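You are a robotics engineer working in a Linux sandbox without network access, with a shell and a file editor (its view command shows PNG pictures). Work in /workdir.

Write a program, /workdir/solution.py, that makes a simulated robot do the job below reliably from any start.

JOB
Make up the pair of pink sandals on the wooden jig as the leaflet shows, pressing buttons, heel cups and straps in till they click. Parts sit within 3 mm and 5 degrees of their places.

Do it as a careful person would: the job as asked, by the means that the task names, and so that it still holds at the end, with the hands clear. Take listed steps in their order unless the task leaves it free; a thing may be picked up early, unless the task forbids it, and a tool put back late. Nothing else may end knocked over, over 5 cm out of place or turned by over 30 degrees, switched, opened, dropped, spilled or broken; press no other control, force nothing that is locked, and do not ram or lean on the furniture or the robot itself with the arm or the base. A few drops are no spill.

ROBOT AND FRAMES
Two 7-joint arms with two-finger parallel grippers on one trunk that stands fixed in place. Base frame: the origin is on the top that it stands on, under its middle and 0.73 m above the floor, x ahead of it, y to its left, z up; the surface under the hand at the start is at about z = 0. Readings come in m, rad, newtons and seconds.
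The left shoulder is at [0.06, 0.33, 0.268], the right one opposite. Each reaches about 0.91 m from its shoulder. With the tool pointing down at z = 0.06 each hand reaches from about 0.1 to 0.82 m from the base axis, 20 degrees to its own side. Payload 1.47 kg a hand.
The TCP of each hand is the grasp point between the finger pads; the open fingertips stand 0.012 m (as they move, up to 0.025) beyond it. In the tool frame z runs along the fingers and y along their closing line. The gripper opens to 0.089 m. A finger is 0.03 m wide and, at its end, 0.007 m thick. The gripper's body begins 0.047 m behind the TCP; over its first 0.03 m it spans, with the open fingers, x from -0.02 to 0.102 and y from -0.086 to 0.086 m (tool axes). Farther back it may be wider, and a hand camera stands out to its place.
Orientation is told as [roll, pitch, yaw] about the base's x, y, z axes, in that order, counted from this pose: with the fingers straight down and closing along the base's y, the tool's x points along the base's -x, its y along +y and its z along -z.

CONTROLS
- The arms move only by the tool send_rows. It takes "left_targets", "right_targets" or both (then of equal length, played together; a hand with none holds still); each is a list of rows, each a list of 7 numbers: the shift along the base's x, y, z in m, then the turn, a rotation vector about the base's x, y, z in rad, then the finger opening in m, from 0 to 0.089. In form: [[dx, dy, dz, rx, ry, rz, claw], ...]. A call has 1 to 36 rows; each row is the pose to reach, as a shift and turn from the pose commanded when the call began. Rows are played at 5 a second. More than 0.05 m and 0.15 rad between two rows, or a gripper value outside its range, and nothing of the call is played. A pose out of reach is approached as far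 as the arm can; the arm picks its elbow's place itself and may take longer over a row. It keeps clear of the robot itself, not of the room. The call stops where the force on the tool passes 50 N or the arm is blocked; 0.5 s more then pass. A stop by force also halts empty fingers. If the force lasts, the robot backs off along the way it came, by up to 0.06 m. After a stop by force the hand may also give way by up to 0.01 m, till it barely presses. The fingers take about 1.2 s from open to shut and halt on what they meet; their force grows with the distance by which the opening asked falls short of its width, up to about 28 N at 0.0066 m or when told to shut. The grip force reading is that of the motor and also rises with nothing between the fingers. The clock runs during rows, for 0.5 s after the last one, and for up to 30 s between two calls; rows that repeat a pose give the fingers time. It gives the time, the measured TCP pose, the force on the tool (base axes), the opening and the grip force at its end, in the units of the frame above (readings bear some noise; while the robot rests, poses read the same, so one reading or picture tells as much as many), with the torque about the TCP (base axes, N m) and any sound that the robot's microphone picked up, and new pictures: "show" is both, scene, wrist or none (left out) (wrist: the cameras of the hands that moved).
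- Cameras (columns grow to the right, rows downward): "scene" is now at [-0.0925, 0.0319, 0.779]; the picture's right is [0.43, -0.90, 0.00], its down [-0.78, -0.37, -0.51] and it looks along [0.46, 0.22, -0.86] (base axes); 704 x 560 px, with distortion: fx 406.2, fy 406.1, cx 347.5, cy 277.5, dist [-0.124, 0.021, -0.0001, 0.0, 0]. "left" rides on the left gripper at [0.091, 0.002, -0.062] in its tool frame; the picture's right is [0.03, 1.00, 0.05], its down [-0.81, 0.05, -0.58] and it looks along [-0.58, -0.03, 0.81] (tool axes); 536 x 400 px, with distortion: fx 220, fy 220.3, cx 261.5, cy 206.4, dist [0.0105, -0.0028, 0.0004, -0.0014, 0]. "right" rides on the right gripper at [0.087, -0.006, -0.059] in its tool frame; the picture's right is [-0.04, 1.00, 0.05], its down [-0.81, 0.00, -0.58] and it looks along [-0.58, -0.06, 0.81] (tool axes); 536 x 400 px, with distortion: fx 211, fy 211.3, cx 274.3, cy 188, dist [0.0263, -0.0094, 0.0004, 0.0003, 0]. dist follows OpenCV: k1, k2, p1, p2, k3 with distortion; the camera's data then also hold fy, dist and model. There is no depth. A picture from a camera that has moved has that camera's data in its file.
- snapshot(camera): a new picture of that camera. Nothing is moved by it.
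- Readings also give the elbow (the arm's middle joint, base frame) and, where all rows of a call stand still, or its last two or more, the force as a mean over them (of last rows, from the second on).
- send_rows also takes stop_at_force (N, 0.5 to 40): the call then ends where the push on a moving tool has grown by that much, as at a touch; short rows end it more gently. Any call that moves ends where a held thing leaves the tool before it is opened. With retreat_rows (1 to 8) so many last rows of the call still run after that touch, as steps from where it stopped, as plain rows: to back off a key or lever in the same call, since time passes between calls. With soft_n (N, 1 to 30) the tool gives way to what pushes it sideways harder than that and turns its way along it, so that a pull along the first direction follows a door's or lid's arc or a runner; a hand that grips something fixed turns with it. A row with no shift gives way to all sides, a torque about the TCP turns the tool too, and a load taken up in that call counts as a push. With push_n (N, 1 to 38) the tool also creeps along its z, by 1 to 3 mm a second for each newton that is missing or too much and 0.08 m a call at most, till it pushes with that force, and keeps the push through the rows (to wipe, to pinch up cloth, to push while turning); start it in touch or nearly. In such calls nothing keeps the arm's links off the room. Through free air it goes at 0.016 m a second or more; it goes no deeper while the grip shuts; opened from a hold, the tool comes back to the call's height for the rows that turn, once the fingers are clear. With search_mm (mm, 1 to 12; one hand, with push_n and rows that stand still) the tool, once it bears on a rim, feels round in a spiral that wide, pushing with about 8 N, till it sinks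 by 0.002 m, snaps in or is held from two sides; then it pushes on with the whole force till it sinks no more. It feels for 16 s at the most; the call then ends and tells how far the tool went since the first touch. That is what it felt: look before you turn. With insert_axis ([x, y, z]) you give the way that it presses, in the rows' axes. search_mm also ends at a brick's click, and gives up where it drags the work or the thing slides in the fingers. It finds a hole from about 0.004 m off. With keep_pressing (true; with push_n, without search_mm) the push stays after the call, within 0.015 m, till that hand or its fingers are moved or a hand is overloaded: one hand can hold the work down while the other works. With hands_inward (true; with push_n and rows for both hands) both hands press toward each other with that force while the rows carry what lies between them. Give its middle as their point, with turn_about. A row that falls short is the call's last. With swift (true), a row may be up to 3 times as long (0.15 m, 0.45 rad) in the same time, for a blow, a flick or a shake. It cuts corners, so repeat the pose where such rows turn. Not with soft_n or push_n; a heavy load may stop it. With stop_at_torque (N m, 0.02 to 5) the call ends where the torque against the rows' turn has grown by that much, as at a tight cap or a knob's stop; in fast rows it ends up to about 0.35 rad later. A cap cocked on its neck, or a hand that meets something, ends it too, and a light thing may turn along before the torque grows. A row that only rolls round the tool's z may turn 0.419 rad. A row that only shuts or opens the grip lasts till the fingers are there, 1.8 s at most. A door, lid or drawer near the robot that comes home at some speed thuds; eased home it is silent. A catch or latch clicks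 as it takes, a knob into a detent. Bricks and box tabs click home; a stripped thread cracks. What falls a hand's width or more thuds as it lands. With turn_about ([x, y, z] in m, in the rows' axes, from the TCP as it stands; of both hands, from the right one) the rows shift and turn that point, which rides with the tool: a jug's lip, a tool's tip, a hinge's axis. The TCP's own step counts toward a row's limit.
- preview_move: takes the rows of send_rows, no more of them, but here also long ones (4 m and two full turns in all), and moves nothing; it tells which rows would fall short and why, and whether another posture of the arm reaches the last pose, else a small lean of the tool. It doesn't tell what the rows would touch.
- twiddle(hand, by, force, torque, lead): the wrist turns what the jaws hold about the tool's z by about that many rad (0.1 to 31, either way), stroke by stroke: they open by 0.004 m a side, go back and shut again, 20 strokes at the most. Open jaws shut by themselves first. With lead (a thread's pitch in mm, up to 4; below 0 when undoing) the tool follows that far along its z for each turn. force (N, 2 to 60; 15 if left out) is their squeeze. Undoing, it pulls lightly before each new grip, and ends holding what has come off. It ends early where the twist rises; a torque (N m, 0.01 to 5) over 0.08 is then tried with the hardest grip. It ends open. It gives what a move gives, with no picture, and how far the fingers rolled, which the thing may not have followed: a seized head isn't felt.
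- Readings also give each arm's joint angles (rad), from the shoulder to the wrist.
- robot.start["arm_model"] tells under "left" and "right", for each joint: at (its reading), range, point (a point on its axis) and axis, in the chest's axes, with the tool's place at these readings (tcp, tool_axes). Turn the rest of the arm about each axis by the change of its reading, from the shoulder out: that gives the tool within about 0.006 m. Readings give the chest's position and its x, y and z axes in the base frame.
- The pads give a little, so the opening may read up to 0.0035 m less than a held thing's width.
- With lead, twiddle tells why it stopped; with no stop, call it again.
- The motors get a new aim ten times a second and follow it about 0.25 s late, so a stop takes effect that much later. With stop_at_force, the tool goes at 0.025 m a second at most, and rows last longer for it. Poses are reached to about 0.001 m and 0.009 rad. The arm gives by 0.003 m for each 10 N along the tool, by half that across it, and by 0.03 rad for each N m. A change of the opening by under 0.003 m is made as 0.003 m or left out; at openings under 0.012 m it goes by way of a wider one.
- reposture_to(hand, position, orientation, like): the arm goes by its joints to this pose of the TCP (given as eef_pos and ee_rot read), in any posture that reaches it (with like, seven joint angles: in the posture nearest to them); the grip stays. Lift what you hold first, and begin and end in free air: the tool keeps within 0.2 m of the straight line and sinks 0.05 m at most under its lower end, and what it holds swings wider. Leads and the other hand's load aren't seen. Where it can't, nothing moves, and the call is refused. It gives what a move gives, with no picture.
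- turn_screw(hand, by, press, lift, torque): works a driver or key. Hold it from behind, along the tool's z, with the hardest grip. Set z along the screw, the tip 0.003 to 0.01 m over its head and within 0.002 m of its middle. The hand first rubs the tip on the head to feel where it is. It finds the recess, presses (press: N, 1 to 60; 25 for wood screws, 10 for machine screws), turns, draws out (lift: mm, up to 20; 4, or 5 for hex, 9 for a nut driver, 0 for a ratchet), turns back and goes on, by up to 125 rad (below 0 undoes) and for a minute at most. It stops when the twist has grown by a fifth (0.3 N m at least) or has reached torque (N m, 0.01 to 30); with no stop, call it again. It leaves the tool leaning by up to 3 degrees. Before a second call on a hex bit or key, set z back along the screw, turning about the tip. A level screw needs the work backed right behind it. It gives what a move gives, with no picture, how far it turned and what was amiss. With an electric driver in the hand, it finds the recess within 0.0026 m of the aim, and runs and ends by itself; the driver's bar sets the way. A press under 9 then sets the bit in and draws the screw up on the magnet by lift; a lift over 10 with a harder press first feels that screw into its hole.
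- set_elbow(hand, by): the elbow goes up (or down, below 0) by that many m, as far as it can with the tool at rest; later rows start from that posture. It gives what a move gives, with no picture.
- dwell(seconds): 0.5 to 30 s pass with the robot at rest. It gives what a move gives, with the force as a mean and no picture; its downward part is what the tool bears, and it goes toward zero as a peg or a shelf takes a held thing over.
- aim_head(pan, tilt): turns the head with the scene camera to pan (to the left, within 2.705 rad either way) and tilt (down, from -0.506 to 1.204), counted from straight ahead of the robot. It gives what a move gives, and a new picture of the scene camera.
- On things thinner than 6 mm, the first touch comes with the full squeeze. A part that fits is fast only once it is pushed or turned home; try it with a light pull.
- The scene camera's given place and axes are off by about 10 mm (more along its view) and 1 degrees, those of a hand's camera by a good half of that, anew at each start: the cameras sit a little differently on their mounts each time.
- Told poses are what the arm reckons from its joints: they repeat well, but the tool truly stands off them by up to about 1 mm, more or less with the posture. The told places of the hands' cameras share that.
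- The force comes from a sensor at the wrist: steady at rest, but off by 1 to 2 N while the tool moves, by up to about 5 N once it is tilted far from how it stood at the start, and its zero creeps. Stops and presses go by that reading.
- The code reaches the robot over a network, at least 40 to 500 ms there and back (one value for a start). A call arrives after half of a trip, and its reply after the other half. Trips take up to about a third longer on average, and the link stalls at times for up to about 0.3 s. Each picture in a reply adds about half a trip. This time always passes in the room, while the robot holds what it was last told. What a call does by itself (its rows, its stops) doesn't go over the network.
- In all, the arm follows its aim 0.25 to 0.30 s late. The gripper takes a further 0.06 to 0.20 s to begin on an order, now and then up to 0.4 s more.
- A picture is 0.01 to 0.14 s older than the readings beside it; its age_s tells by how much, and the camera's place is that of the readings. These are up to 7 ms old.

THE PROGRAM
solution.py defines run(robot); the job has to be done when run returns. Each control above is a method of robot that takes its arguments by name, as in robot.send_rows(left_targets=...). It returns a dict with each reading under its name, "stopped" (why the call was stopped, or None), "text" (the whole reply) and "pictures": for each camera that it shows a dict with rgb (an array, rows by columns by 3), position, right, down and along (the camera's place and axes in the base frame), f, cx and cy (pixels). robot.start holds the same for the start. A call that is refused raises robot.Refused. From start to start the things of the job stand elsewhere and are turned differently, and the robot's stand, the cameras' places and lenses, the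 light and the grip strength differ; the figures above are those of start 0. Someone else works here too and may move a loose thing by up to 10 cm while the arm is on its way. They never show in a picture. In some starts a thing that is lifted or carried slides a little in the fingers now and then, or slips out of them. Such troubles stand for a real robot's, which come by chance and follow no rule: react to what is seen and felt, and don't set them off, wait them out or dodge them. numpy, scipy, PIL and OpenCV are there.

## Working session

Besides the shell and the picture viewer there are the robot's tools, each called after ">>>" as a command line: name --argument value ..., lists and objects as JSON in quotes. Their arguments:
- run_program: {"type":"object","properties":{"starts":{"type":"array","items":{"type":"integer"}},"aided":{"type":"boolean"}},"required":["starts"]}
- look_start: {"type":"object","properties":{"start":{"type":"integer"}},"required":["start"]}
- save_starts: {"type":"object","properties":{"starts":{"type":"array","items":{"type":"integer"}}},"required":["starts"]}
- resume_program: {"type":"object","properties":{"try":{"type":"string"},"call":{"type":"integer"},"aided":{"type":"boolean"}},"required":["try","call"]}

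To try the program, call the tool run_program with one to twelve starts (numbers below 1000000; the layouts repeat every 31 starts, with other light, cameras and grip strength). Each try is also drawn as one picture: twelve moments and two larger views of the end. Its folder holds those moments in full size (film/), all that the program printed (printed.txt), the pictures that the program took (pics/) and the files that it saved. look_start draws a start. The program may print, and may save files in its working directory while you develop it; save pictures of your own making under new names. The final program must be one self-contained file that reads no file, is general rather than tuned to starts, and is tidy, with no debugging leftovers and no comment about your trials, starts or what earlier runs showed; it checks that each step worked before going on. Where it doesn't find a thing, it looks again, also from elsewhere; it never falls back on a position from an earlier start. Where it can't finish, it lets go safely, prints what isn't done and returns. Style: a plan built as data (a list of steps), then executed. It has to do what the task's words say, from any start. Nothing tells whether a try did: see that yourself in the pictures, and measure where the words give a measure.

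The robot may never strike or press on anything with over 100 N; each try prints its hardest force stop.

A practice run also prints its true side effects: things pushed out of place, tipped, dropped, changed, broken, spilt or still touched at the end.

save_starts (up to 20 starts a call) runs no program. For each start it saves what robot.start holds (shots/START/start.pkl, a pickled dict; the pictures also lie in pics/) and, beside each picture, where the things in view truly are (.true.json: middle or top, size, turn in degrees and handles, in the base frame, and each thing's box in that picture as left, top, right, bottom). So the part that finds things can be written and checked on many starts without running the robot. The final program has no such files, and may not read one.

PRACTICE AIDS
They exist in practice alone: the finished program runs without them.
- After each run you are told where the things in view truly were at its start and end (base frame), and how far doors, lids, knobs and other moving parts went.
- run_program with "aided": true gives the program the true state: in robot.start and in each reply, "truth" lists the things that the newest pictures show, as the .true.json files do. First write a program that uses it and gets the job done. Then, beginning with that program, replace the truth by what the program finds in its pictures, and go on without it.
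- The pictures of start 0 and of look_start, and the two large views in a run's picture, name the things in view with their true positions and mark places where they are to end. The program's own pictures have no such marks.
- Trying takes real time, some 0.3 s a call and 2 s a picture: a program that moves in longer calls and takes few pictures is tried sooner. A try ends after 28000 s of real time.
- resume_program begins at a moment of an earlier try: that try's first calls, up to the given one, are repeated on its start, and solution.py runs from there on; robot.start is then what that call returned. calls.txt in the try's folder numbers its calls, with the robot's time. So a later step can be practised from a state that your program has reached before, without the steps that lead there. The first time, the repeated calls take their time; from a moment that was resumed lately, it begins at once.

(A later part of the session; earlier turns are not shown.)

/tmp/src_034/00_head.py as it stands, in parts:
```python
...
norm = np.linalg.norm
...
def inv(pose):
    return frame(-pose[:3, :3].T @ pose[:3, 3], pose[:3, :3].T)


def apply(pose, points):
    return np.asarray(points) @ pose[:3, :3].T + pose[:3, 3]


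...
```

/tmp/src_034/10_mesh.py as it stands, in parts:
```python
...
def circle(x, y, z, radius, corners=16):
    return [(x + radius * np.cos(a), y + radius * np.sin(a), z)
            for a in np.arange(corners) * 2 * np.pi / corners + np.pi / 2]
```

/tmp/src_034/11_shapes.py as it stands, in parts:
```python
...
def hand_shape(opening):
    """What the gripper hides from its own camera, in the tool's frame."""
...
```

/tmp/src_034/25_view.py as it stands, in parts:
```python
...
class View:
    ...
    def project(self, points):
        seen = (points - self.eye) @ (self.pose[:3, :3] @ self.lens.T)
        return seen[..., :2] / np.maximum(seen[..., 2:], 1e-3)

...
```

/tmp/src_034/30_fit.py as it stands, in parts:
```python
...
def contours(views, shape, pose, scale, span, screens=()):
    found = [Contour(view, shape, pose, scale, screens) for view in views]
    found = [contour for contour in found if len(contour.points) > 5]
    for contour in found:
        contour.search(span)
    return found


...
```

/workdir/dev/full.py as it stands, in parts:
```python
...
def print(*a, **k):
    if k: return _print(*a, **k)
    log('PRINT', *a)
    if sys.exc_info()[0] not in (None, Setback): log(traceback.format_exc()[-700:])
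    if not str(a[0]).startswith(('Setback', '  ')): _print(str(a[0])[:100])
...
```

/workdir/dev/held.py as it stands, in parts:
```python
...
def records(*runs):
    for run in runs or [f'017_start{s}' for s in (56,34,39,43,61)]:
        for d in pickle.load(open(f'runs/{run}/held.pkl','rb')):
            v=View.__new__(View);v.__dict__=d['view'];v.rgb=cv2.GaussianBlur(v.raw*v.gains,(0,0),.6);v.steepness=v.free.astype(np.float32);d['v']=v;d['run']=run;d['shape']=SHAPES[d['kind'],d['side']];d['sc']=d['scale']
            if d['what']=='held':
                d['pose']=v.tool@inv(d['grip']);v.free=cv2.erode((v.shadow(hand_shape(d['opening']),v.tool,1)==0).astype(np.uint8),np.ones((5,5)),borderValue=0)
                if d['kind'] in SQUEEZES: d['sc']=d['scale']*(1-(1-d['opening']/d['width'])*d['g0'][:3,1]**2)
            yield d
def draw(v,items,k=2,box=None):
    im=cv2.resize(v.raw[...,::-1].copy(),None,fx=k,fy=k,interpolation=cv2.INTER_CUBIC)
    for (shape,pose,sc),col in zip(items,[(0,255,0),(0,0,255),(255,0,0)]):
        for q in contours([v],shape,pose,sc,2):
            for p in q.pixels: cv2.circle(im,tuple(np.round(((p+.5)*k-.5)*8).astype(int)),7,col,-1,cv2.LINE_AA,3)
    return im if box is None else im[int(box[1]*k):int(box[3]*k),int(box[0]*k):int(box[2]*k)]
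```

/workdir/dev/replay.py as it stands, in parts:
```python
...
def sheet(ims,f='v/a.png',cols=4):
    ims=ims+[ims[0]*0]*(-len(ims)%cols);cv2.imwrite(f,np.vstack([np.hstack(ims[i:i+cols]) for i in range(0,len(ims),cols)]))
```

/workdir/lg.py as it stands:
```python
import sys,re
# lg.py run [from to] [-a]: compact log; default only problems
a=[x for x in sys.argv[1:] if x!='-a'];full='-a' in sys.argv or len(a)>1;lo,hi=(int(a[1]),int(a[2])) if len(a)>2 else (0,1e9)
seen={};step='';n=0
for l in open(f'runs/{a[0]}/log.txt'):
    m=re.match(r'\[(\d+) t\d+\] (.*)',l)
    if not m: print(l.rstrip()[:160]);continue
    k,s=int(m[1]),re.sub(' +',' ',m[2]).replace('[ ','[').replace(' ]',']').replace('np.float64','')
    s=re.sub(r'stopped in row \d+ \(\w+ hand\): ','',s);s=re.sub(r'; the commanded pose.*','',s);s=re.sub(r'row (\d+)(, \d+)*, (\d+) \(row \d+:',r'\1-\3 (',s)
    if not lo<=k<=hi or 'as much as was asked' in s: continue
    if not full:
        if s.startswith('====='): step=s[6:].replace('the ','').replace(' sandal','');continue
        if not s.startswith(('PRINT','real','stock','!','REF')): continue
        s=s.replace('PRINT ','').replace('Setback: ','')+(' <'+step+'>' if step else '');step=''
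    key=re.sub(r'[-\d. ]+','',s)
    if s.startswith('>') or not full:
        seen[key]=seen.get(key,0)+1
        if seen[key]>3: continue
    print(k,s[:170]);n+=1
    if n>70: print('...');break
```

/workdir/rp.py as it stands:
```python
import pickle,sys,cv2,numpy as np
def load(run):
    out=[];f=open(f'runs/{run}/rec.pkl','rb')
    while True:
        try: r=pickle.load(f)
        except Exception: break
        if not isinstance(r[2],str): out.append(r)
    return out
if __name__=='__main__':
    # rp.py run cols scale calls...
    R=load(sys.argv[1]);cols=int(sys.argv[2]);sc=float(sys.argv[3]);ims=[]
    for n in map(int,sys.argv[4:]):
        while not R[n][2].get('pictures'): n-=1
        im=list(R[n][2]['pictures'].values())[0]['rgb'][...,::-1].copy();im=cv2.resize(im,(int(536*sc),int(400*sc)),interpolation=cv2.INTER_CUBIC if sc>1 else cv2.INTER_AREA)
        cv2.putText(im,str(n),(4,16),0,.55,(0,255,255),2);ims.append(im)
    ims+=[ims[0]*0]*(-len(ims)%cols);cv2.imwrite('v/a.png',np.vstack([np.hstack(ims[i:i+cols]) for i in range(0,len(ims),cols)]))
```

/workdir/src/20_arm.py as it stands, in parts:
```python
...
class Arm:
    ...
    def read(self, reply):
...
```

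```bash
cd /workdir && python lg.py 035_start138 440 560 | cut -c1-170
```

```text
441 held button 0.638 0.811 [0.12 -0.1 0.07 -0.39 0.05 -0.]
441 confirm footbed 0.831 229 [-0.04 0.64 -0.02 -0. -0.02 -3.42] vs truth [0.27 -0.03 0.09] 0
443 held button 0.724 0.837 [0.43 -0.42 0.19 -0.13 -1.28 0.]
443 confirm footbed 0.787 247 [-0.25 0.24 -0.01 0. -0.01 -0.7] vs truth [0.02 0.2 0.08] 0
448 push button 1.5 1.308 [-0.07 0.21 1.31] [0.1 0.1 1.3]
452 confirm button 0.902 27 [-0.53 -0.7 -0.28 3.89 -2.75 0.] vs truth [-0.53 0.15 -0.28] 0
452 seated 1.147 [-0.51 -0.61 1.02 -0.36 -6.17 -2.]
452 ===== press the button of the right sandal
453 route 0.121 None 0.001
460  > heard: snap
460 press [-0.09 0.15 -0.48] [0.7 0. 30.7]
461 ===== place the heel cup of the left sandal
461 transfer heel cup left True 1.443 [0.53 0.36 0.01] [0.3 0.09 0.04] 0.042 0.13 0.05
462 route 0.12 None 0.001
464 confirm heel cup 0.863 163 [0.03 0.09 0.18 1.07 0.83 -2.8] vs truth [-0.35 -0.2 0.2] 0
468 down [0.38 0.09 -0.37 -2.71 -0.18 4.38] [-0.2 0.3 0.3]
470 grip 42.467 41.5 [0.1 -0.1 0.3]
473 held heel cup 0.459 0.591 [-0.21 0.05 0.55 -1.51 1.52 -2.88]
473 ! slid heel cup 0.459 0.591 [-6.46 0.01 2.59 -5.34 25.13 -5.74]
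474 route 0.172 heel cup 0.0
476 held heel cup 0.563 0.568 [-0.18 -0.11 -0.11 -0.12 2.27 6.57]
476 confirm footbed 0.898 275 [-0.08 -0.28 0.06 0. -0.02 0.51] vs truth [-0.03 0.28 0.15] 0
478 held heel cup 0.443 0.553 [-0. 0.1 -0.47 0.49 3.44 9.5]
478 confirm footbed 0.895 266 [0.16 -0.5 -0.06 -0. 0.01 0.71] vs truth [0.13 -0.22 0.09] 0
480 push heel cup 1.5 5.357 [0.26 -0.16 5.39] [0.3 0.3 0.4]
481 push heel cup 1.5 5.357 [0.16 0.04 5.39] [0.2 0.4 0.4]
481 ! miss heel cup (0, 0)
483 held heel cup 0.431 0.539 [-0.04 0.27 -0.42 3.12 2.79 3.85]
483 confirm footbed 0.901 268 [-0.04 0.22 0.04 0. -0.01 0.82] vs truth [0.09 -0.01 0.13] 0
488 push heel cup 1.5 5.417 [-0.5 -0.7 5.3] [0.2 0.5 0.8]
489 push heel cup 1.5 5.284 [-0.7 -0.3 5.2] [0. 0.2 0.7]
489 ! miss heel cup (-1, 0)
491 held heel cup 0.429 0.561 [-0.03 0.19 -0.47 -0.49 2.43 9.8]
491 confirm footbed 0.893 267 [-0.02 -0.05 -0.08 -0. 0.01 0.38] vs truth [0.07 -0.06 0.06] 0
493 push heel cup 1.5 5.429 [0.93 -0.14 5.51] [-0.2 0. 0.3]
494 push heel cup 1.5 5.675 [0.33 0.26 5.61] [0.1 0.5 0.4]
494 ! miss heel cup (1, 0)
496 held heel cup 0.401 0.558 [-0.01 0.2 -0.45 2.23 2.85 6.89]
496 confirm footbed 0.909 265 [0.13 -0.09 -0.02 -0. 0. 0.42] vs truth [0.2 -0.15 0.04] 0
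501 push heel cup 1.5 5.47 [0.01 -1.08 5.42] [0. 0.3 0.9]
502 push heel cup 1.5 5.338 [-0.09 -0.78 5.32] [0.2 0.3 0.6]
502 ! miss heel cup (0, -1)
504 held heel cup 0.414 0.551 [-0.06 0.25 -0.45 -0.88 1.9 10.31]
504 confirm footbed 0.898 266 [0.28 0.1 -0.05 -0. 0.01 0.09] vs truth [0.47 -0.05 -0.01] 0
506 push heel cup 1.5 5.471 [0.21 0.61 5.45] [0.3 0.1 0.3]
507 push heel cup 1.5 5.504 [0.01 0.81 5.45] [0.1 0.3 0.3]
507 ! miss heel cup (0, 1)
509 held heel cup 0.446 0.543 [0. 0.2 -0.48 2.05 5.19 6.96]
509 confirm footbed 0.895 265 [0.04 -0.25 0.02 0. -0.01 -0.31] vs truth [0.51 -0.3 0.01] 0
511 push heel cup 1.5 5.282 [-2.06 -0.35 5.41] [0.1 0.2 0.5]
512 push heel cup 1.5 5.282 [-1.86 -0.55 5.41] [0.2 0.1 0.1]
512 ! miss heel cup (-2.2, 0)
514 held heel cup 0.437 0.597 [0.01 0.22 -0.49 2.27 4.04 6.81]
514 confirm footbed 0.905 267 [0.02 0.11 -0.03 -0. 0. 0.17] vs truth [0.53 -0.19 -0.02] 0
517 push heel cup 1.5 5.764 [2.16 0.64 5.73] [-0.3 0.5 1.3]
518 push heel cup 1.5 5.764 [2.16 0.44 5.73] [-0.4 0.6 0.9]
518 ! miss heel cup (2.2, 0)
518 PRINT Setback: the heel cup didn't go onto its seat
519 route 0.165 heel cup 0.0
521 held heel cup 0.44 0.694 [0.24 0.09 -0.49 1.99 6.56 12.62]
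521 ! slid heel cup 0.44 0.694 [6.19 0.08 -2.37 1.27 -20.98 1.82]
523 set -2.0 [0.45 -0.76 0.01 0.2 -3.01 -5.04] [0.1 0.6 0.6]
527 confirm heel cup 0.821 172 [-0.46 0.09 0.15 -0.37 1.63 2.46] vs truth [-0.79 -0.11 0.35] 0
527 ===== place the heel cup of the left sandal
527 transfer heel cup left True 1.443 [0.53 0.36 0.01] [0.3 0.09 0.04] 0.042 0.201 0.05
528 route 0.087 None 0.0
530 confirm heel cup 0.856 162 [0.11 0.11 0.13 1. -0.06 -4.77] vs truth [-0.68 -0.01 0.48] 0
534 down [0.19 -0.41 0.73 -0.45 -2.55 6.69] [0. 0.2 0.2]
536 grip 42.467 41.5 [0.1 0.3 0.3]
539 held heel cup 0.417 0.593 [-0.12 -0.43 0.51 -1.8 2.57 -7.74]
539 ! slid heel cup 0.417 0.593 [-5.76 -0.31 2.52 -8.14 7.19 -5.9]
...
```

```bash
cd /workdir && cat src/11_shapes.py; cat dev/replay.py; (time OMP_NUM_THREADS=1 timeout 560 python t9.py 035_start138 660) 2>&1 | tail -5
```

```text
# The kit at scale 1, in mm, for the left sandal: x runs from the heel to the toe, y to the outer side.
OUTLINE = np.array([
    (-87.3, 1.0), (-85.2, 11.5), (-79.4, 20.4), (-70.5, 26.4), (-60, 27.9), (-45, 28.4), (-30, 29.3),
    (-15, 29.8), (-2, 31.1), (12, 33.5), (28, 35.2), (43, 34.8), (57.1, 30.8), (70.3, 23.2), (80.4, 13.6),
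    (85.8, 4.6), (87.7, -4), (85.7, -12.9), (79.3, -21.4), (68.2, -29), (55.1, -33.6), (41, -35.3),
    (27, -33.9), (12, -30.1), (0.1, -26), (-9, -23.5), (-17, -23), (-30, -24.3), (-45, -25.8), (-60, -26.3),
    (-70.6, -25.1), (-79.7, -18.8), (-85.3, -9.7)])
THICKNESS = {"jig": 14.0, "outsole": 8.3, "midsole": 12.8, "footbed": 8.8}
DOWELS, DOWEL_TOP = [(-58.1, 0.7), (18.3, 0.7)], 36.4
JIG_SIZE, SANDAL_OFFSET = (210.3, 236.2), 59.95
PINS, PIN_HEIGHT = [(-91.5, 1), (-61.7, 32), (-61.7, -30.5), (36.5, 39.3), (36.5, -39.3), (92, -4)], 11
TAB_DEPTH, CUP_RADIUS, CUP_TAB = 7.6, 20.85, 17.85
STRAPS = {"buckle strap": dict(at=(-6.8, 3.25), span=20.87, rise=35.9, top=44.5),
          "flower strap": dict(at=(42.15, -0.2), span=28.68, rise=23.6, top=33.6)}
SOLES = ("outsole", "midsole", "footbed")
UPPERS = ("heel cup", "buckle strap", "flower strap")
LEFT, RIGHT = SIDES = 1, -1


def outline(side):
    """The sole's rim as a smooth loop that begins and ends at the heel."""
    ahead = np.roll(OUTLINE, -1, 0)
    halfway = (9 * (OUTLINE + ahead) - np.roll(OUTLINE, 1, 0) - np.roll(ahead, -1, 0)) / 16
    return np.stack([halfway, ahead], 1).reshape(-1, 2) * (1, side)


def sole_shape(kind, side):
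    rim, top = outline(side), THICKNESS[kind]
    body = [[(*a, 0), (*a, top), (*b, top), (*b, 0)] for a, b in zip(rim[:len(OUTLINE)], rim[::-1])]
    if kind == "outsole":
        profile = (top, 3.05), (DOWEL_TOP - 2.5, 3.05), (DOWEL_TOP, 2)
        dowels = [("dowel", [circle(x, y * side, z, radius, 10) for z, radius in profile]) for x, y in DOWELS]
        return Shape([("black", body)] + dowels)
    holes = [circle(x, y * side, top, 3.35) for x, y in DOWELS]
    if kind == "footbed":
        x, y = DOWELS[0]
        holes.append(oblong(x - CUP_RADIUS, y * side, top, 3.8, 10.8))
        for sign in (1, -1):
            holes.append(oblong(x + CUP_TAB, y * side + sign * CUP_RADIUS, top, 10.8, 3.8))
            holes += [oblong(strap["at"][0], strap["at"][1] * side + sign * strap["span"], top, 14.8, 3.8)
                      for strap in STRAPS.values()]
    return Shape([("cork" if kind == "midsole" else "cream", body)], [("hole", hole) for hole in holes])


def jig_shape():
    top = THICKNESS["jig"]
    lines = [("line", [(x, y + side * SANDAL_OFFSET, top) for x, y in outline(side)[::-side]]) for side in SIDES]
    pins = [("unseen", [circle(x, (y + SANDAL_OFFSET) * side, z, 3, 6) for z in (top, top + PIN_HEIGHT)])
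            for x, y in PINS for side in SIDES]
    return Shape([("wood", [oblong(-0.3, 0, z, *JIG_SIZE) for z in (0, top)])] + pins, lines)


def tab(x, y, length, width):
    taper = (2.6, 2) if length > width else (2, 2.6)
    return "pink", [oblong(x, y, 0, length, width), oblong(x, y, -4.6, length, width),
                    oblong(x, y, -TAB_DEPTH, length - taper[0], width - taper[1])]


def strap_shape(kind):
    span, rise, top = (STRAPS[kind][key] for key in ("span", "rise", "top"))
    angles = np.linspace(0, np.pi, 23)
    arch = np.c_[np.cos(angles), np.sin(angles)]
    arch /= (abs(arch) ** 2.5).sum(1, keepdims=True) ** 0.4
    normals = unit(np.sign(arch) * abs(arch) ** 1.5 / (span, rise))
    band = [[(x, *(point + normal * out)) for x, out, _ in oblong(0, 0, 0, 19, 4.2)]
            for point, normal in zip(arch * (span, rise), normals)]
    if kind == "buckle strap":
        ornament = "gold", [oblong(0, 0, z, 17.9, 19.3) for z in (37, top)]
    else:
        ornament = "white", [circle(0, 0, z, radius, 12) for z, radius in ((25.9, 10.6), (32.2, 10.6), (top, 8.2))]
    return Shape([("pink", band), ornament, tab(0, span, 13.9, 3.3), tab(0, -span, 13.9, 3.3)])


def cup_shape():
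    angles = np.r_[0, 0, np.linspace(0, np.pi, 15), np.pi, np.pi] + np.pi / 2
    normals = np.c_[np.cos(angles), np.sin(angles)]
    path = normals * CUP_RADIUS + np.outer(np.r_[24, 12, np.zeros(15), 12, 24], (1, 0))
    heights = np.interp(path[:, 0], (-CUP_RADIUS, 0, 24), (34.2, 30.4, 18.6))
    wall = [[(*(point + normal * out), z)
             for z, out in ((0, -2), (0, 2), (top, 1.8), (top + 1, 1.2), (top + 1, -1.2), (top, -1.8))]
            for point, normal, top in zip(path, normals, heights)]
    return Shape([("pink pink white white white pink", wall), tab(-CUP_RADIUS, 0, 3.2, 10),
                  tab(CUP_TAB, CUP_RADIUS, 10, 3.2), tab(CUP_TAB, -CUP_RADIUS, 10, 3.2)])


def button_shape():
    profile = (0, 11.4), (7, 11.4), (9, 8), (9.7, 3)
    return Shape([("teal", [circle(0, 0, z, radius, 20) for z, radius in profile])],
                 [("hole", circle(0, 0, 0, 3.35)[::-1])])


# Shapes by kind and side; the side is 0 for parts that fit either sandal.
SHAPES = {(kind, side): sole_shape(kind, side) for kind in SOLES for side in SIDES}
SHAPES.update({(kind, 0): strap_shape(kind) for kind in STRAPS})
SHAPES.update({("heel cup", 0): cup_shape(), ("button", 0): button_shape(), ("jig", 0): jig_shape()})

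WIDE_OPEN = 0.089
PLAY = 5 * MM  # between a part and each finger that is about to close on it


def fingertip(opening):
    """How far beyond the TCP the fingers end: they swing forward on their links as they close."""
    return np.sqrt(0.055 ** 2 - (opening / 2 - 0.009) ** 2) - 0.030


def hand_shape(opening):
    """What the gripper hides from its own camera, in the tool's frame."""
    tip, inner = fingertip(opening) / MM, opening / MM / 2
    lofts = [("unseen", [oblong(0, 0, -44, 44, 70), oblong(0, 0, -70, 70, 100), oblong(0, 0, -130, 80, 110)])]
    for sign in (1, -1):
        profile = (tip + 1.5, 0, 8), (tip - 18, 0, 10), (tip - 30, 0, 17), (tip - 52, 0, 35), (tip - 68, -20, 35)
        finger = [oblong(0, sign * (inner + (a + b) / 2), z, 33, b - a + 1) for z, a, b in profile]
        lofts.append(("unseen", finger + [oblong(0, sign * 35, -95, 33, 60)]))
    return Shape(lofts)


def hand_points(width):
    """Points on the fingers, as they close on this width, and on the rest of the hand, in the tool's frame."""
    tip, inner, play = fingertip(width) / MM, width / MM / 2, PLAY / MM

    def section(back, thickness, across, along):
        return [(x, sign * (inner + y), tip - back) for sign in (1, -1)
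                for y in np.linspace(play + thickness, 1, across) for x in np.linspace(-15, 15, along)]

    fingers = section(0, 7.5, 4, 9) + section(8, 8.5, 3, 3) + section(18, 10, 3, 3) + section(30, 17, 3, 3)
    body = section(41, 28, 2, 3) + section(52, 41, 3, 3) + section(68, 41, 1, 3)
    body += oblong(0, 0, -47, 40, 60) + oblong(0, 0, -72, 60, 100) + oblong(0, 0, -100, 40, 130)
    body += [point for z in (-95, -130, -170, -210, -250, -295) for point in circle(0, 0, z, 42, 8)]
    body += oblong(93, 0, -48, 26, 32) + oblong(103, 0, -72, 36, 32) + [(93, 0, -45), (70, 0, -75)]
    return np.array(fingers) * MM, np.array(body) * MM


import pickle,sys,glob,time
from rp import load
for f in sorted(glob.glob('src/*.py')): exec(open(f).read())
np.set_printoptions(suppress=True,precision=2,linewidth=200)
def replay(run,ncal):
    R=load(run)
    class Rb: start=R[0][2]
    arms={n:Arm(Rb,n) for n in('left','right')};V={}
    for n,(name,kw,r) in enumerate(R):
        if 't' in r:
            for a in arms.values(): a.read(r)
        if name=='snapshot' and kw['camera'] in arms: V[n]=View(arms[kw['camera']],r['pictures'][kw['camera']]);V[n].truth=r.get('truth');V[n].n=n
    cloud=calibrate(list(arms.values()),list(V.values())[:ncal])
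    for v in V.values(): v.update()
    return R,arms,V,cloud
def overlay(V,shape,pose,scale,size=400,screens=()):
    out=[]
    for v in V:
        u=v.project(apply(pose,shape.points*scale)).clip([0,0],[536,400]);c=(u.min(0)+u.max(0))/2;r=np.ptp(u,axis=0).max()/2+6;k=size/2/r
        M=np.array([[k,0,size/2-k*c[0]],[0,k,size/2-k*c[1]]]);im=cv2.warpAffine(v.raw[...,::-1].copy(),M,(size,size),flags=cv2.INTER_CUBIC)
        for q in contours([v],shape,pose,scale,2,screens):
            for p,sg in zip(q.pixels,q.signed): cv2.circle(im,tuple(np.round((M@np.r_[p,1])*8).astype(int)),8,(0,255,0) if sg else (255,255,0),-1,cv2.LINE_AA,3)
        out.append(im)
    return out
def sheet(ims,f='v/a.png',cols=4):
    ims=ims+[ims[0]*0]*(-len(ims)%cols);cv2.imwrite(f,np.vstack([np.hstack(ims[i:i+cols]) for i in range(0,len(ims),cols)]))
035_start138 660 144

real	1m1.660s
user	1m1.617s
sys	0m2.882s
```

```bash
cd /workdir && cat > t37.py <<'E'
exec(open('dev/held.py').read())
ims=[]
for d in records('035_start138'):
    if d['what']=='held' and d['n'] in (473,478):
        v=d['v'];P=v.project(apply(v.tool@inv(d['g0']),d['shape'].points*d['sc']));c=(P.min(0)+P.max(0))/2
        box=(c[0]-75,c[1]-65,c[0]+75,c[1]+65)
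        ims+=[draw(v,[],4,box),draw(v,[(d['shape'],v.tool@inv(d['g0']),d['sc'])],4,box),draw(v,[(d['shape'],d['pose'],d['sc'])],4,box)]
ims=[cv2.resize(i,(600,520)) for i in ims];sheet(ims,cols=3)
E
OMP_NUM_THREADS=1 python t37.py
```

```text
(no output)
```

View /workdir/v/a.png

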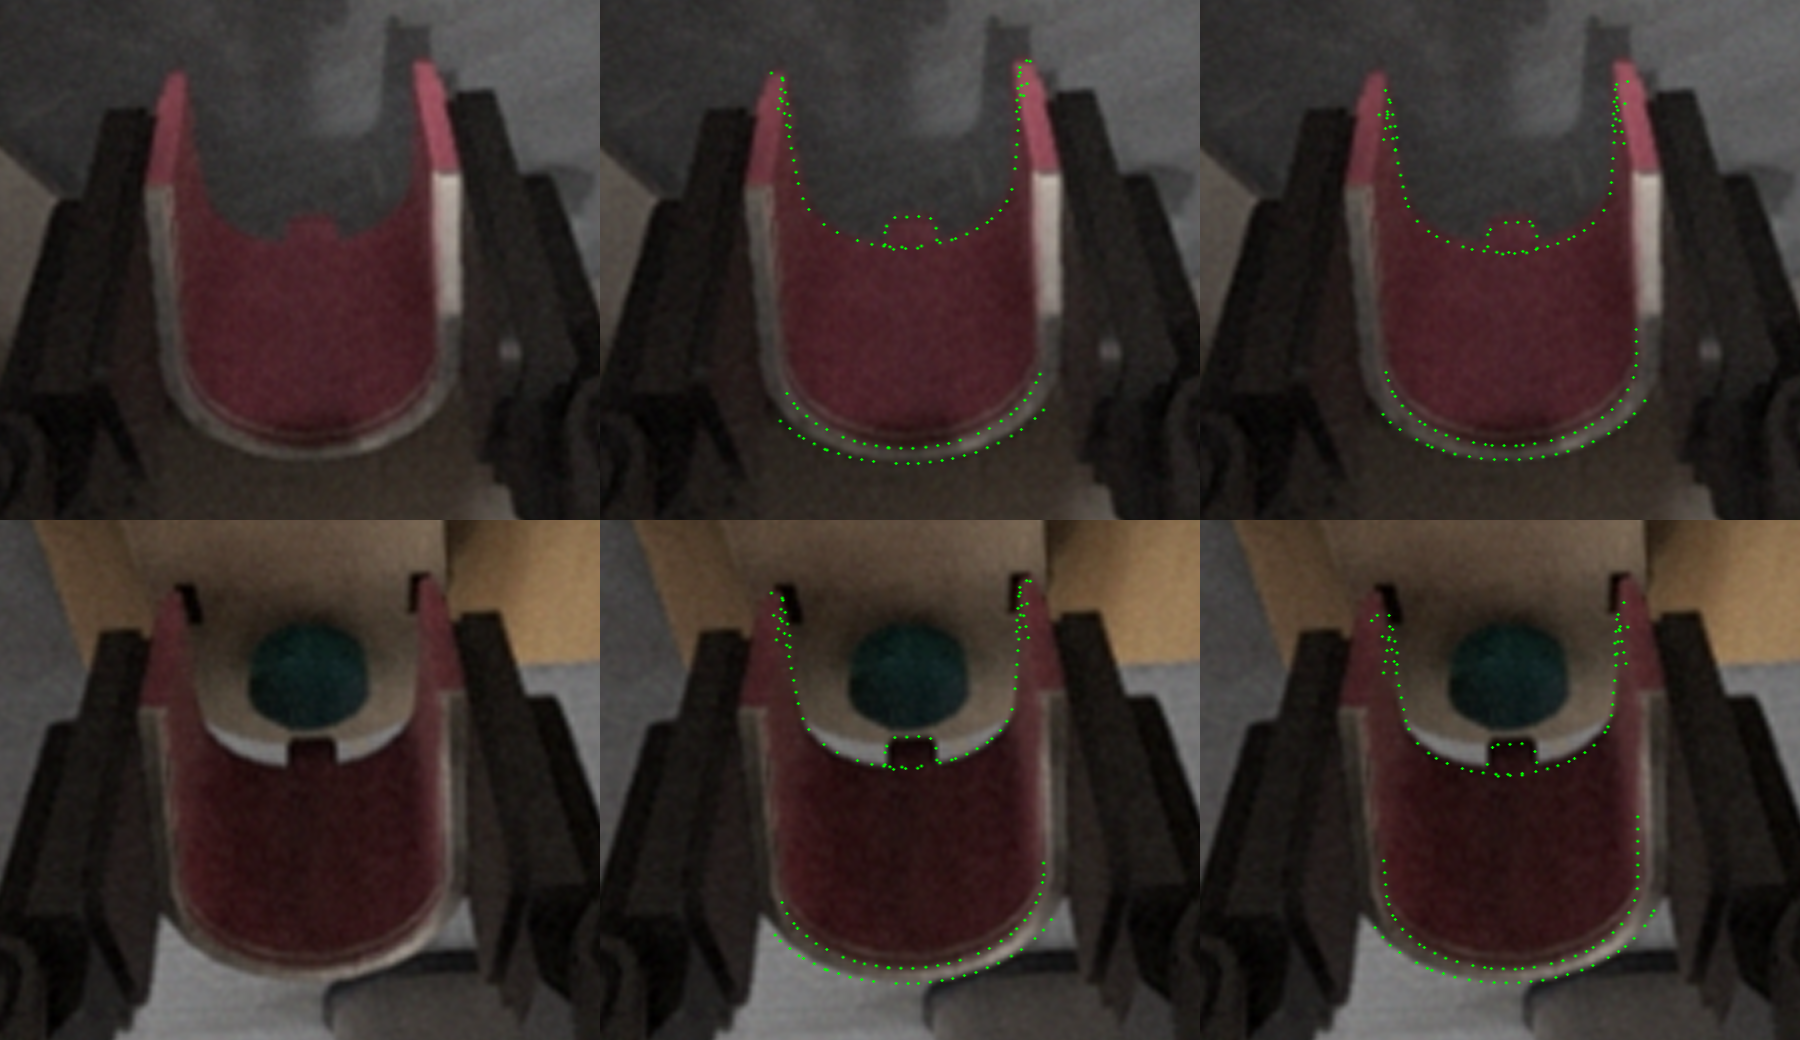

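```bash
cd /workdir && ls runs/*/held.pkl; cat > t38.py <<'E'
exec(open('dev/held.py').read())
def draw2(d,pose,k=5,shape=None):
    v=d['v'];shape=shape or d['shape'];v.free=np.ones_like(v.free);H=hand_shape(d['opening']);scr=[apply(v.tool,H.points)[H.faces]]
    P=v.project(apply(pose,shape.points*d['sc']));c=(P.min(0)+P.max(0))/2;r=np.ptp(P,axis=0).max()/2+6;size=600;k=size/2/r
    M=np.array([[k,0,size/2-k*c[0]],[0,k,size/2-k*c[1]]]);im=cv2.warpAffine((255*(v.raw[...,::-1]/255)**.6).astype(np.uint8),M,(size,size),flags=cv2.INTER_CUBIC)
    for q in contours([v],shape,pose,d['sc'],2,scr):
        for p,sg in zip(q.pixels,q.signed): cv2.circle(im,tuple(np.round((M@np.r_[p,1])*8).astype(int)),10,(0,255,0) if sg else (255,255,0),-1,cv2.LINE_AA,3)
    return im
if __name__=='__main__':
  ims=[];seen=[]
  for d in records(*sys.argv[1:]):
    if d['what']=='held' and d['kind']=='heel cup':
        key=(d['run'],tuple(np.round(d['g0'][:3,:3].ravel()*2)))
        if key in seen: continue
        seen.append(key);print(d['run'],d['n'],d['g0'][:3,3]*1000,d['opening'],d['width']);ims.append(draw2(d,d['v'].tool@inv(d['g0'])))
  sheet(ims[:6],cols=3)
E
for r in 035_start141 034_start106; do (OMP_NUM_THREADS=1 timeout 560 python t9.py $r 2000 &) ; done; sleep 150; OMP_NUM_THREADS=1 python t38.py 035_start138 035_start141 034_start106
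```

```text
runs/017_start34/held.pkl
runs/017_start39/held.pkl
runs/017_start43/held.pkl
runs/017_start56/held.pkl
runs/017_start61/held.pkl
runs/024_start100/held.pkl
runs/024_start120/held.pkl
runs/024_start93/held.pkl
runs/024_start94/held.pkl
runs/024_start95/held.pkl
runs/024_start97/held.pkl
runs/024_start98/held.pkl
runs/024_start99/held.pkl
runs/035_start138/held.pkl
034_start106 801 159
035_start138 473 [ 9.05 -0.19 26.39] 0.0415 0.04246738351414445Traceback (most recent call last):
  File "/workdir/t38.py", line 11, in <module>
    for d in records(*sys.argv[1:]):
             ~~~~~~~^^^^^^^^^^^^^^^
  File "<string>", line 5, in records
FileNotFoundError: [Errno 2] No such file or directory: 'runs/035_start141/held.pkl'
```

View /workdir/v/a.png

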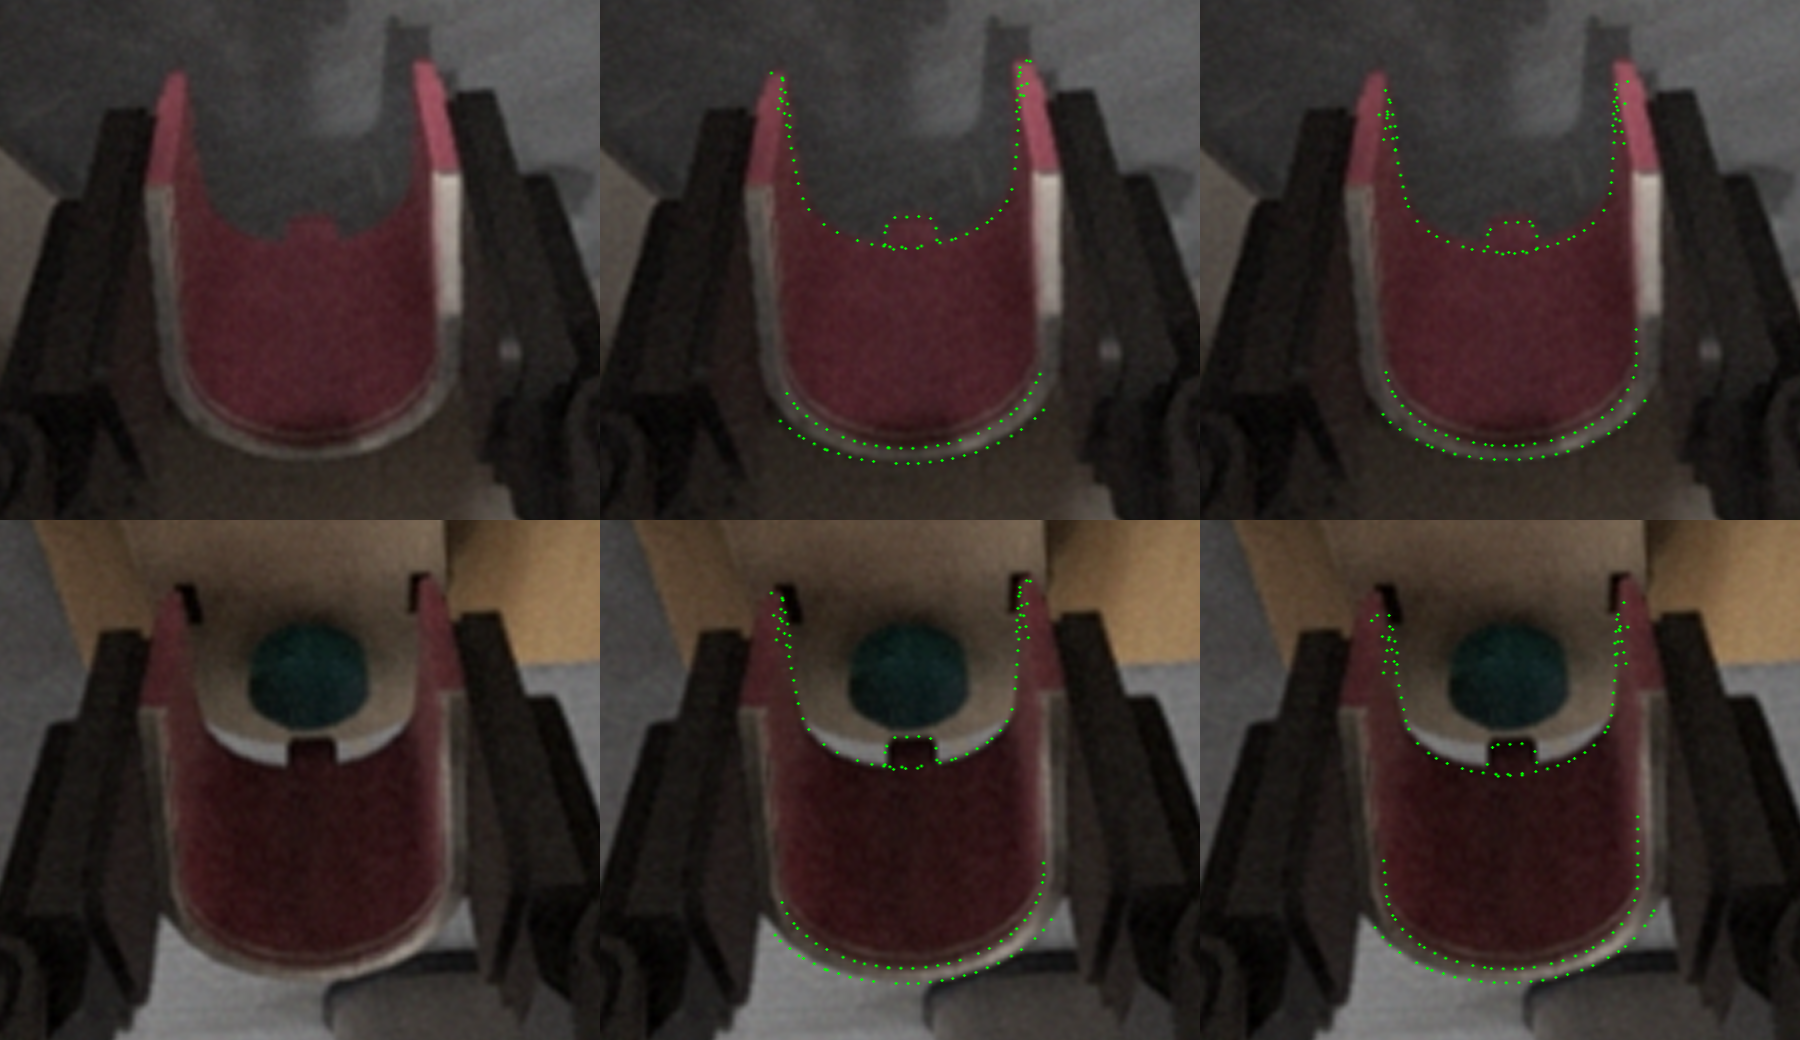

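```bash
cd /workdir && sleep 30; ls runs/035*/held.pkl; OMP_NUM_THREADS=1 python t38.py 035_start138 034_start106 024_start93 024_start95 024_start97 024_start98 024_start99 024_start100; (for r in 034_start108 034_start109 034_start110 032_start103 032_start104; do OMP_NUM_THREADS=1 python t9.py $r 2000; done > /tmp/t9.out 2>&1 &)
```

```text
runs/035_start138/held.pkl
runs/035_start141/held.pkl
035_start138 473 [ 9.05 -0.19 26.39] 0.0415 0.04246738351414445
034_start106 479 [ 4.17 -0.02 30.39] 0.0413 0.04223382077042842
034_start106 500 [ 8.94 -0.49 27.51] 0.0413 0.04223382077042842
034_start106 534 [11.93 -5.82 30.23] 0.0508 0.0523250876801768
034_start106 555 [ 9.16 -0.45 26.53] 0.0413 0.04223382077042842
024_start93 460 [10.08 -0.37 26.67] 0.0456 0.04594025060228617
024_start93 522 [ 2.91 -0.4  24.41] 0.0456 0.04594025060228617
024_start93 545 [10.84 -0.02 26.22] 0.0452 0.04594025060228617
024_start95 430 [ 9.36 -0.44 26.88] 0.0432 0.04362805441751466
024_start97 532 [10.04  0.46 26.64] 0.0444 0.04491135862702354
024_start98 633 [12.28 19.46 28.11] 0.0045 0.003836118601210004
024_start99 692 [10.26  0.15 26.64] 0.0444 0.04523270175713041
024_start100 484 [ 9.4  -0.27 29.87] 0.0414 0.042477762732888245
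024_start100 576 [25.97 -0.33 20.07] 0.0414 0.042477762732888245
024_start100 626 [ 9.67  0.24 26.34] 0.0422 0.042477762732888245
```

View /workdir/v/a.png

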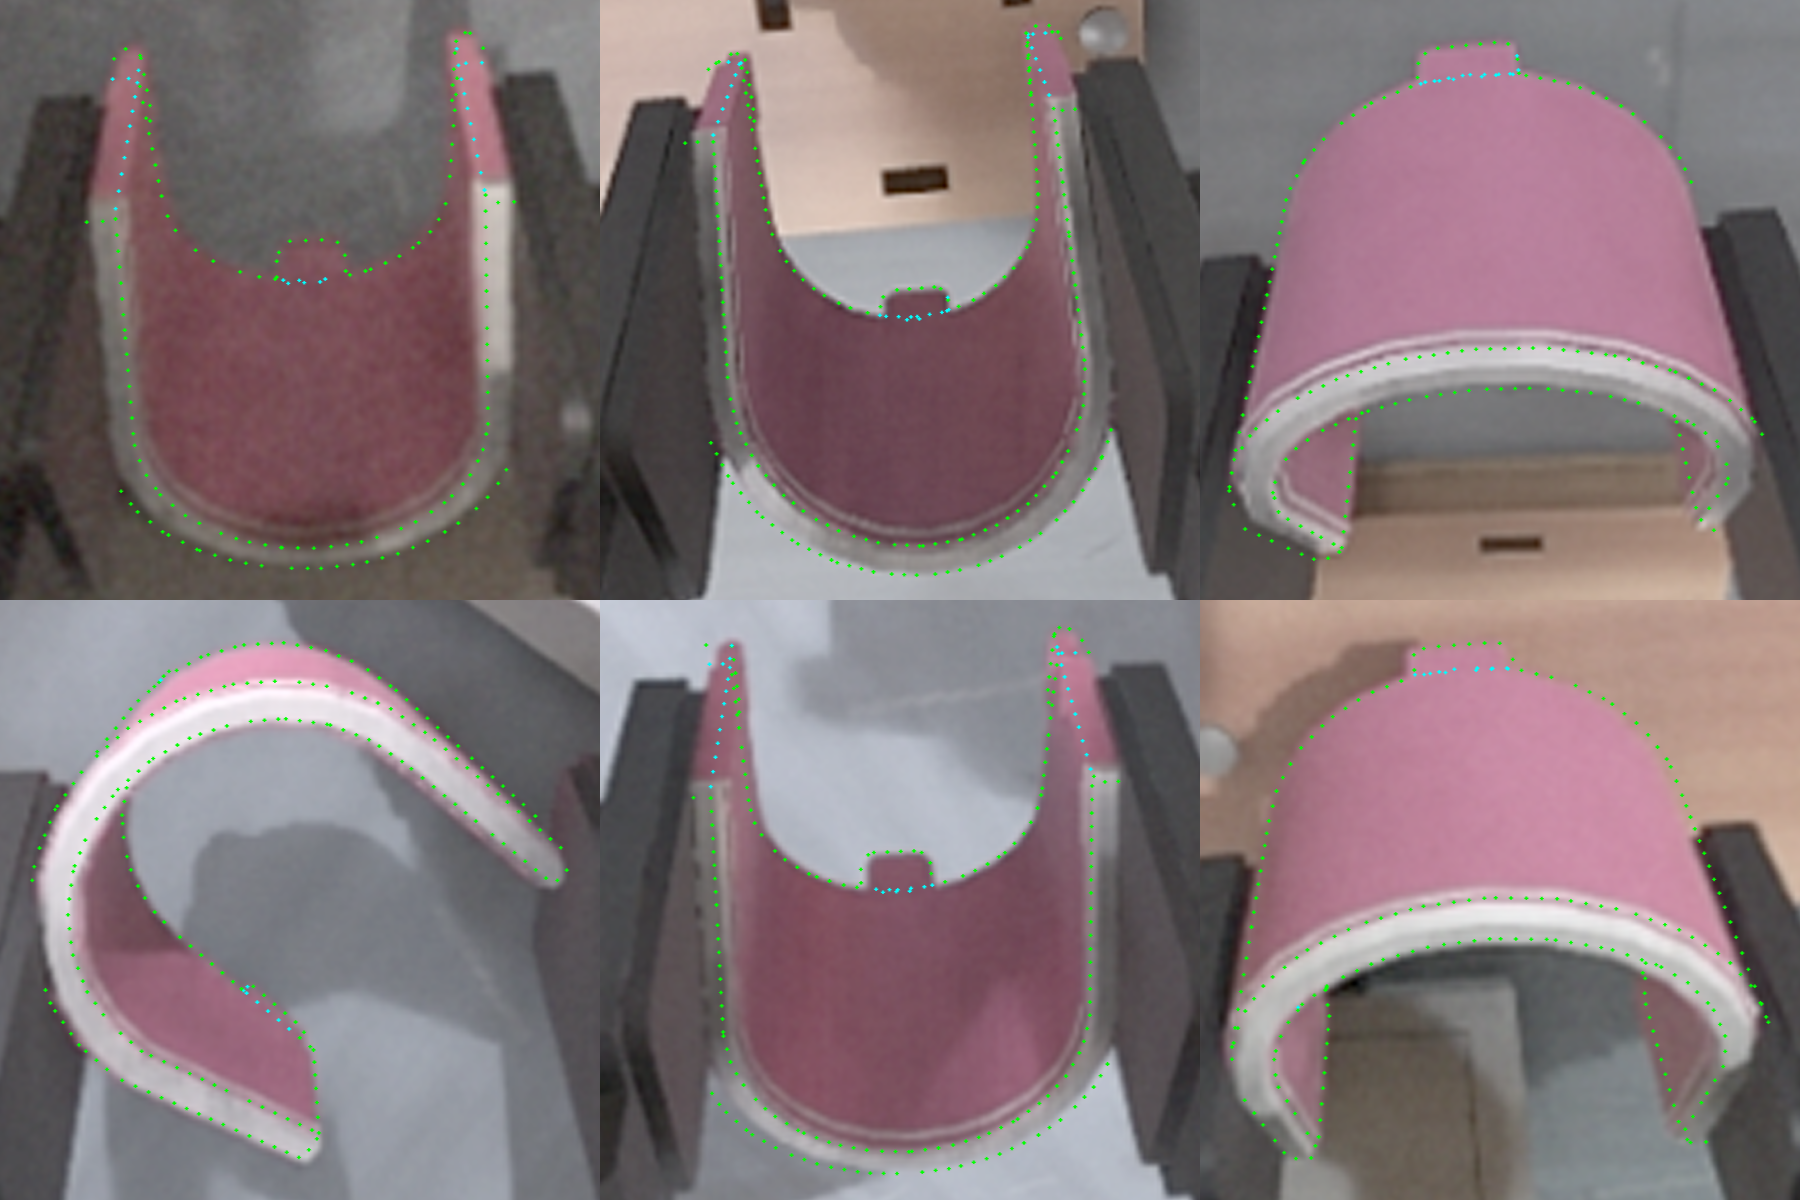

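```bash
cd /workdir && cat > t39.py <<'E'
exec(open('dev/held.py').read())
runs=[p.split('/')[1] for p in sorted(glob.glob('runs/*/held.pkl'))]
last=None;D=[]
for d in records(*runs):
    if d['what']!='held':
        if d['kind']=='heel cup': D.append(d)
        continue
    v=d['v'];m=apply(v.tool@inv(d['g0']),d['shape'].middle*d['scale']);K=[k for k in d['truth'] or [] if d['kind'] in k['name']]
    if not K: continue
    k=min(K,key=lambda k:norm(k['centre']-m));e=(k['centre']-m)@v.tool[:3,:3]*1000;d['e']=e
    same=last is not None and last['g0'] is d['g0']
    step=e-(last['e'] if same else 0)
    if 2.5<norm(step)<25: print(d['run'],d['n'],d['kind'],'first' if not same else '',step,'grav',-v.tool[2,:3],'est',(apply(d['pose'],d['shape'].middle*d['scale'])-m)@v.tool[:3,:3]*1000-e)
    last=d;D.append(d)
for d in D: d.pop('v');d.pop('shape');d['view']={k:x for k,x in d['view'].items() if k not in('rgb','steepness')};d['truth']=[k for k in d['truth'] or [] if d['kind'] in k['name']]
pickle.dump(D,open('/tmp/heldall.pkl','wb'));print(len(D))
E
OMP_NUM_THREADS=1 python t39.py | sed 's/  */ /g' | head -90
```

```text
(no output)
```

```bash
cd /workdir && free -g; cat /tmp/t9.out; du -sh runs/*/held.pkl | tail -3; df -h /workdir /tmp | tail -2
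```

```text
               total        used        free      shared  buff/cache   available
Mem:               3           0           3           0           0           3
Swap:              0           0           0
114M	runs/034_start106/held.pkl
95M	runs/035_start138/held.pkl
129M	runs/035_start141/held.pkl
/dev/vda        252G   11G   71G  13% /
/dev/vda        252G   11G   71G  13% /
```

```bash
cd /workdir; pgrep -af t9.py; cat > t39.py <<'E'
exec(open('dev/held.py').read())
runs=[p.split('/')[1] for p in sorted(glob.glob('runs/*/held.pkl'))]
last=None;D=[]
def keep(d):
    if d['kind']!='heel cup': return
    d={k:x for k,x in d.items() if k not in('v','shape')};d['view']={k:x for k,x in d['view'].items() if k not in('rgb','steepness')};d['truth']=[k for k in d['truth'] or [] if d['kind'] in k['name']];D.append(d)
for d in records(*runs):
    if d['what']!='held':
        keep(d)
        continue
    v=d['v'];m=apply(v.tool@inv(d['g0']),d['shape'].middle*d['scale']);K=[k for k in d['truth'] or [] if d['kind'] in k['name']]
    if not K: continue
    k=min(K,key=lambda k:norm(k['centre']-m));e=(k['centre']-m)@v.tool[:3,:3]*1000;d['e']=e
    same=last is not None and last['g0'] is d['g0'];d['first']=not same
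    step=e-(last['e'] if same else 0)
    if 2.5<norm(step)<25: print(d['run'],d['n'],d['kind'],'first' if not same else '',step.round(1),'grav',-v.tool[2,:3].round(1),'est',((apply(d['pose'],d['shape'].middle*d['scale'])-m)@v.tool[:3,:3]*1000-e).round(1),flush=True)
    last=d;keep(d)
pickle.dump(D,open('/tmp/cups.pkl','wb'));print(len(D))
E
OMP_NUM_THREADS=1 python t39.py | sed 's/  */ /g' | head -90; cat /tmp/t9.out
```

```text
017_start34 290 outsole first [1.8 0.5 1.9] grav [-0. 0. 1.] est [-0.5 -0.1 0.5]
017_start34 293 outsole [1.9 0.1 2.4] grav [-0.1 0. 1. ] est [-1. -0. 0.5]
017_start39 100 outsole first [-0.1 3.9 -0. ] grav [ 0.3 -0. 1. ] est [-0. -4.3 0.3]
017_start39 272 footbed [-0.6 0.3 -4. ] grav [ 0. -0. 1.] est [ 0.5 0.2 -0.1]
017_start61 291 footbed [ 0.4 0.1 -3.3] grav [-0. -0. 1.] est [-0.8 -0.5 0. ]
017_start61 296 footbed [-0.3 0. -6.2] grav [-0. 0. 1.] est [-0.2 -1.9 4.7]
017_start61 303 footbed [-0.3 -0.6 -2.7] grav [0.1 0. 1. ] est [-0.5 -2.6 7.5]
024_start120 239 footbed [-0. 0.2 -2.9] grav [-0. -0. 1.] est [0.1 0. 0.3]
024_start120 267 footbed [-0.4 0.3 -2.4] grav [-0.1 -0. 1. ] est [ 0.2 0.1 -0.7]
024_start120 499 button first [-3.8 0.1 2.9] grav [-0.7 0. 0.7] est [ 3.7 -0. -2.9]
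024_start120 882 flower strap first [-3.4 0.7 1.1] grav [ 0. -0. 1.] est [ 2.3 0.4 -1.6]
024_start94 439 footbed first [2. 0. 5.5] grav [ 0. -0. 1.] est [ 0.9 0.3 -1.1]
024_start97 174 midsole first [ 1.5 -1. -2. ] grav [ 0.5 -0. 0.9] est [ 0.2 -0.5 0.9]
024_start98 441 button first [ 2.4 -0.6 -0.4] grav [-0. -0. 1.] est [-0.7 0.3 1. ]
024_start99 177 midsole [-1.2 0.9 11.8] grav [-0. -0. 1.] est [ 1.2 -1.3 -11. ]
024_start99 210 midsole [3.1 0.6 2.9] grav [-0. -0. 1.] est [-0.7 -0.6 -0. ]
024_start99 234 footbed [2.3 0.2 2.3] grav [-0. -0. 1.] est [-0.3 -0.5 -0.5]
034_start106 505 heel cup [ 0.1 0.1 -5.6] grav [0. 0. 1.] est [-0.3 0.2 1.6]
035_start141 304 footbed [ 2.1 -0.4 1.3] grav [-0. 0. 1.] est [-0.5 0.9 -0.5]
035_start141 372 button [ 1.8 -0. 2.5] grav [0.5 0. 0.9] est [-0.7 0.2 -0.5]
035_start141 813 flower strap first [ 3.2 -0.9 0.3] grav [ 0.2 -0. 1. ] est [-0.9 0.2 -0.1]
035_start141 991 flower strap [-0.3 -1.4 6.8] grav [-0. 0. 1.] est [ 0.1 0.8 -0.4]
242
```

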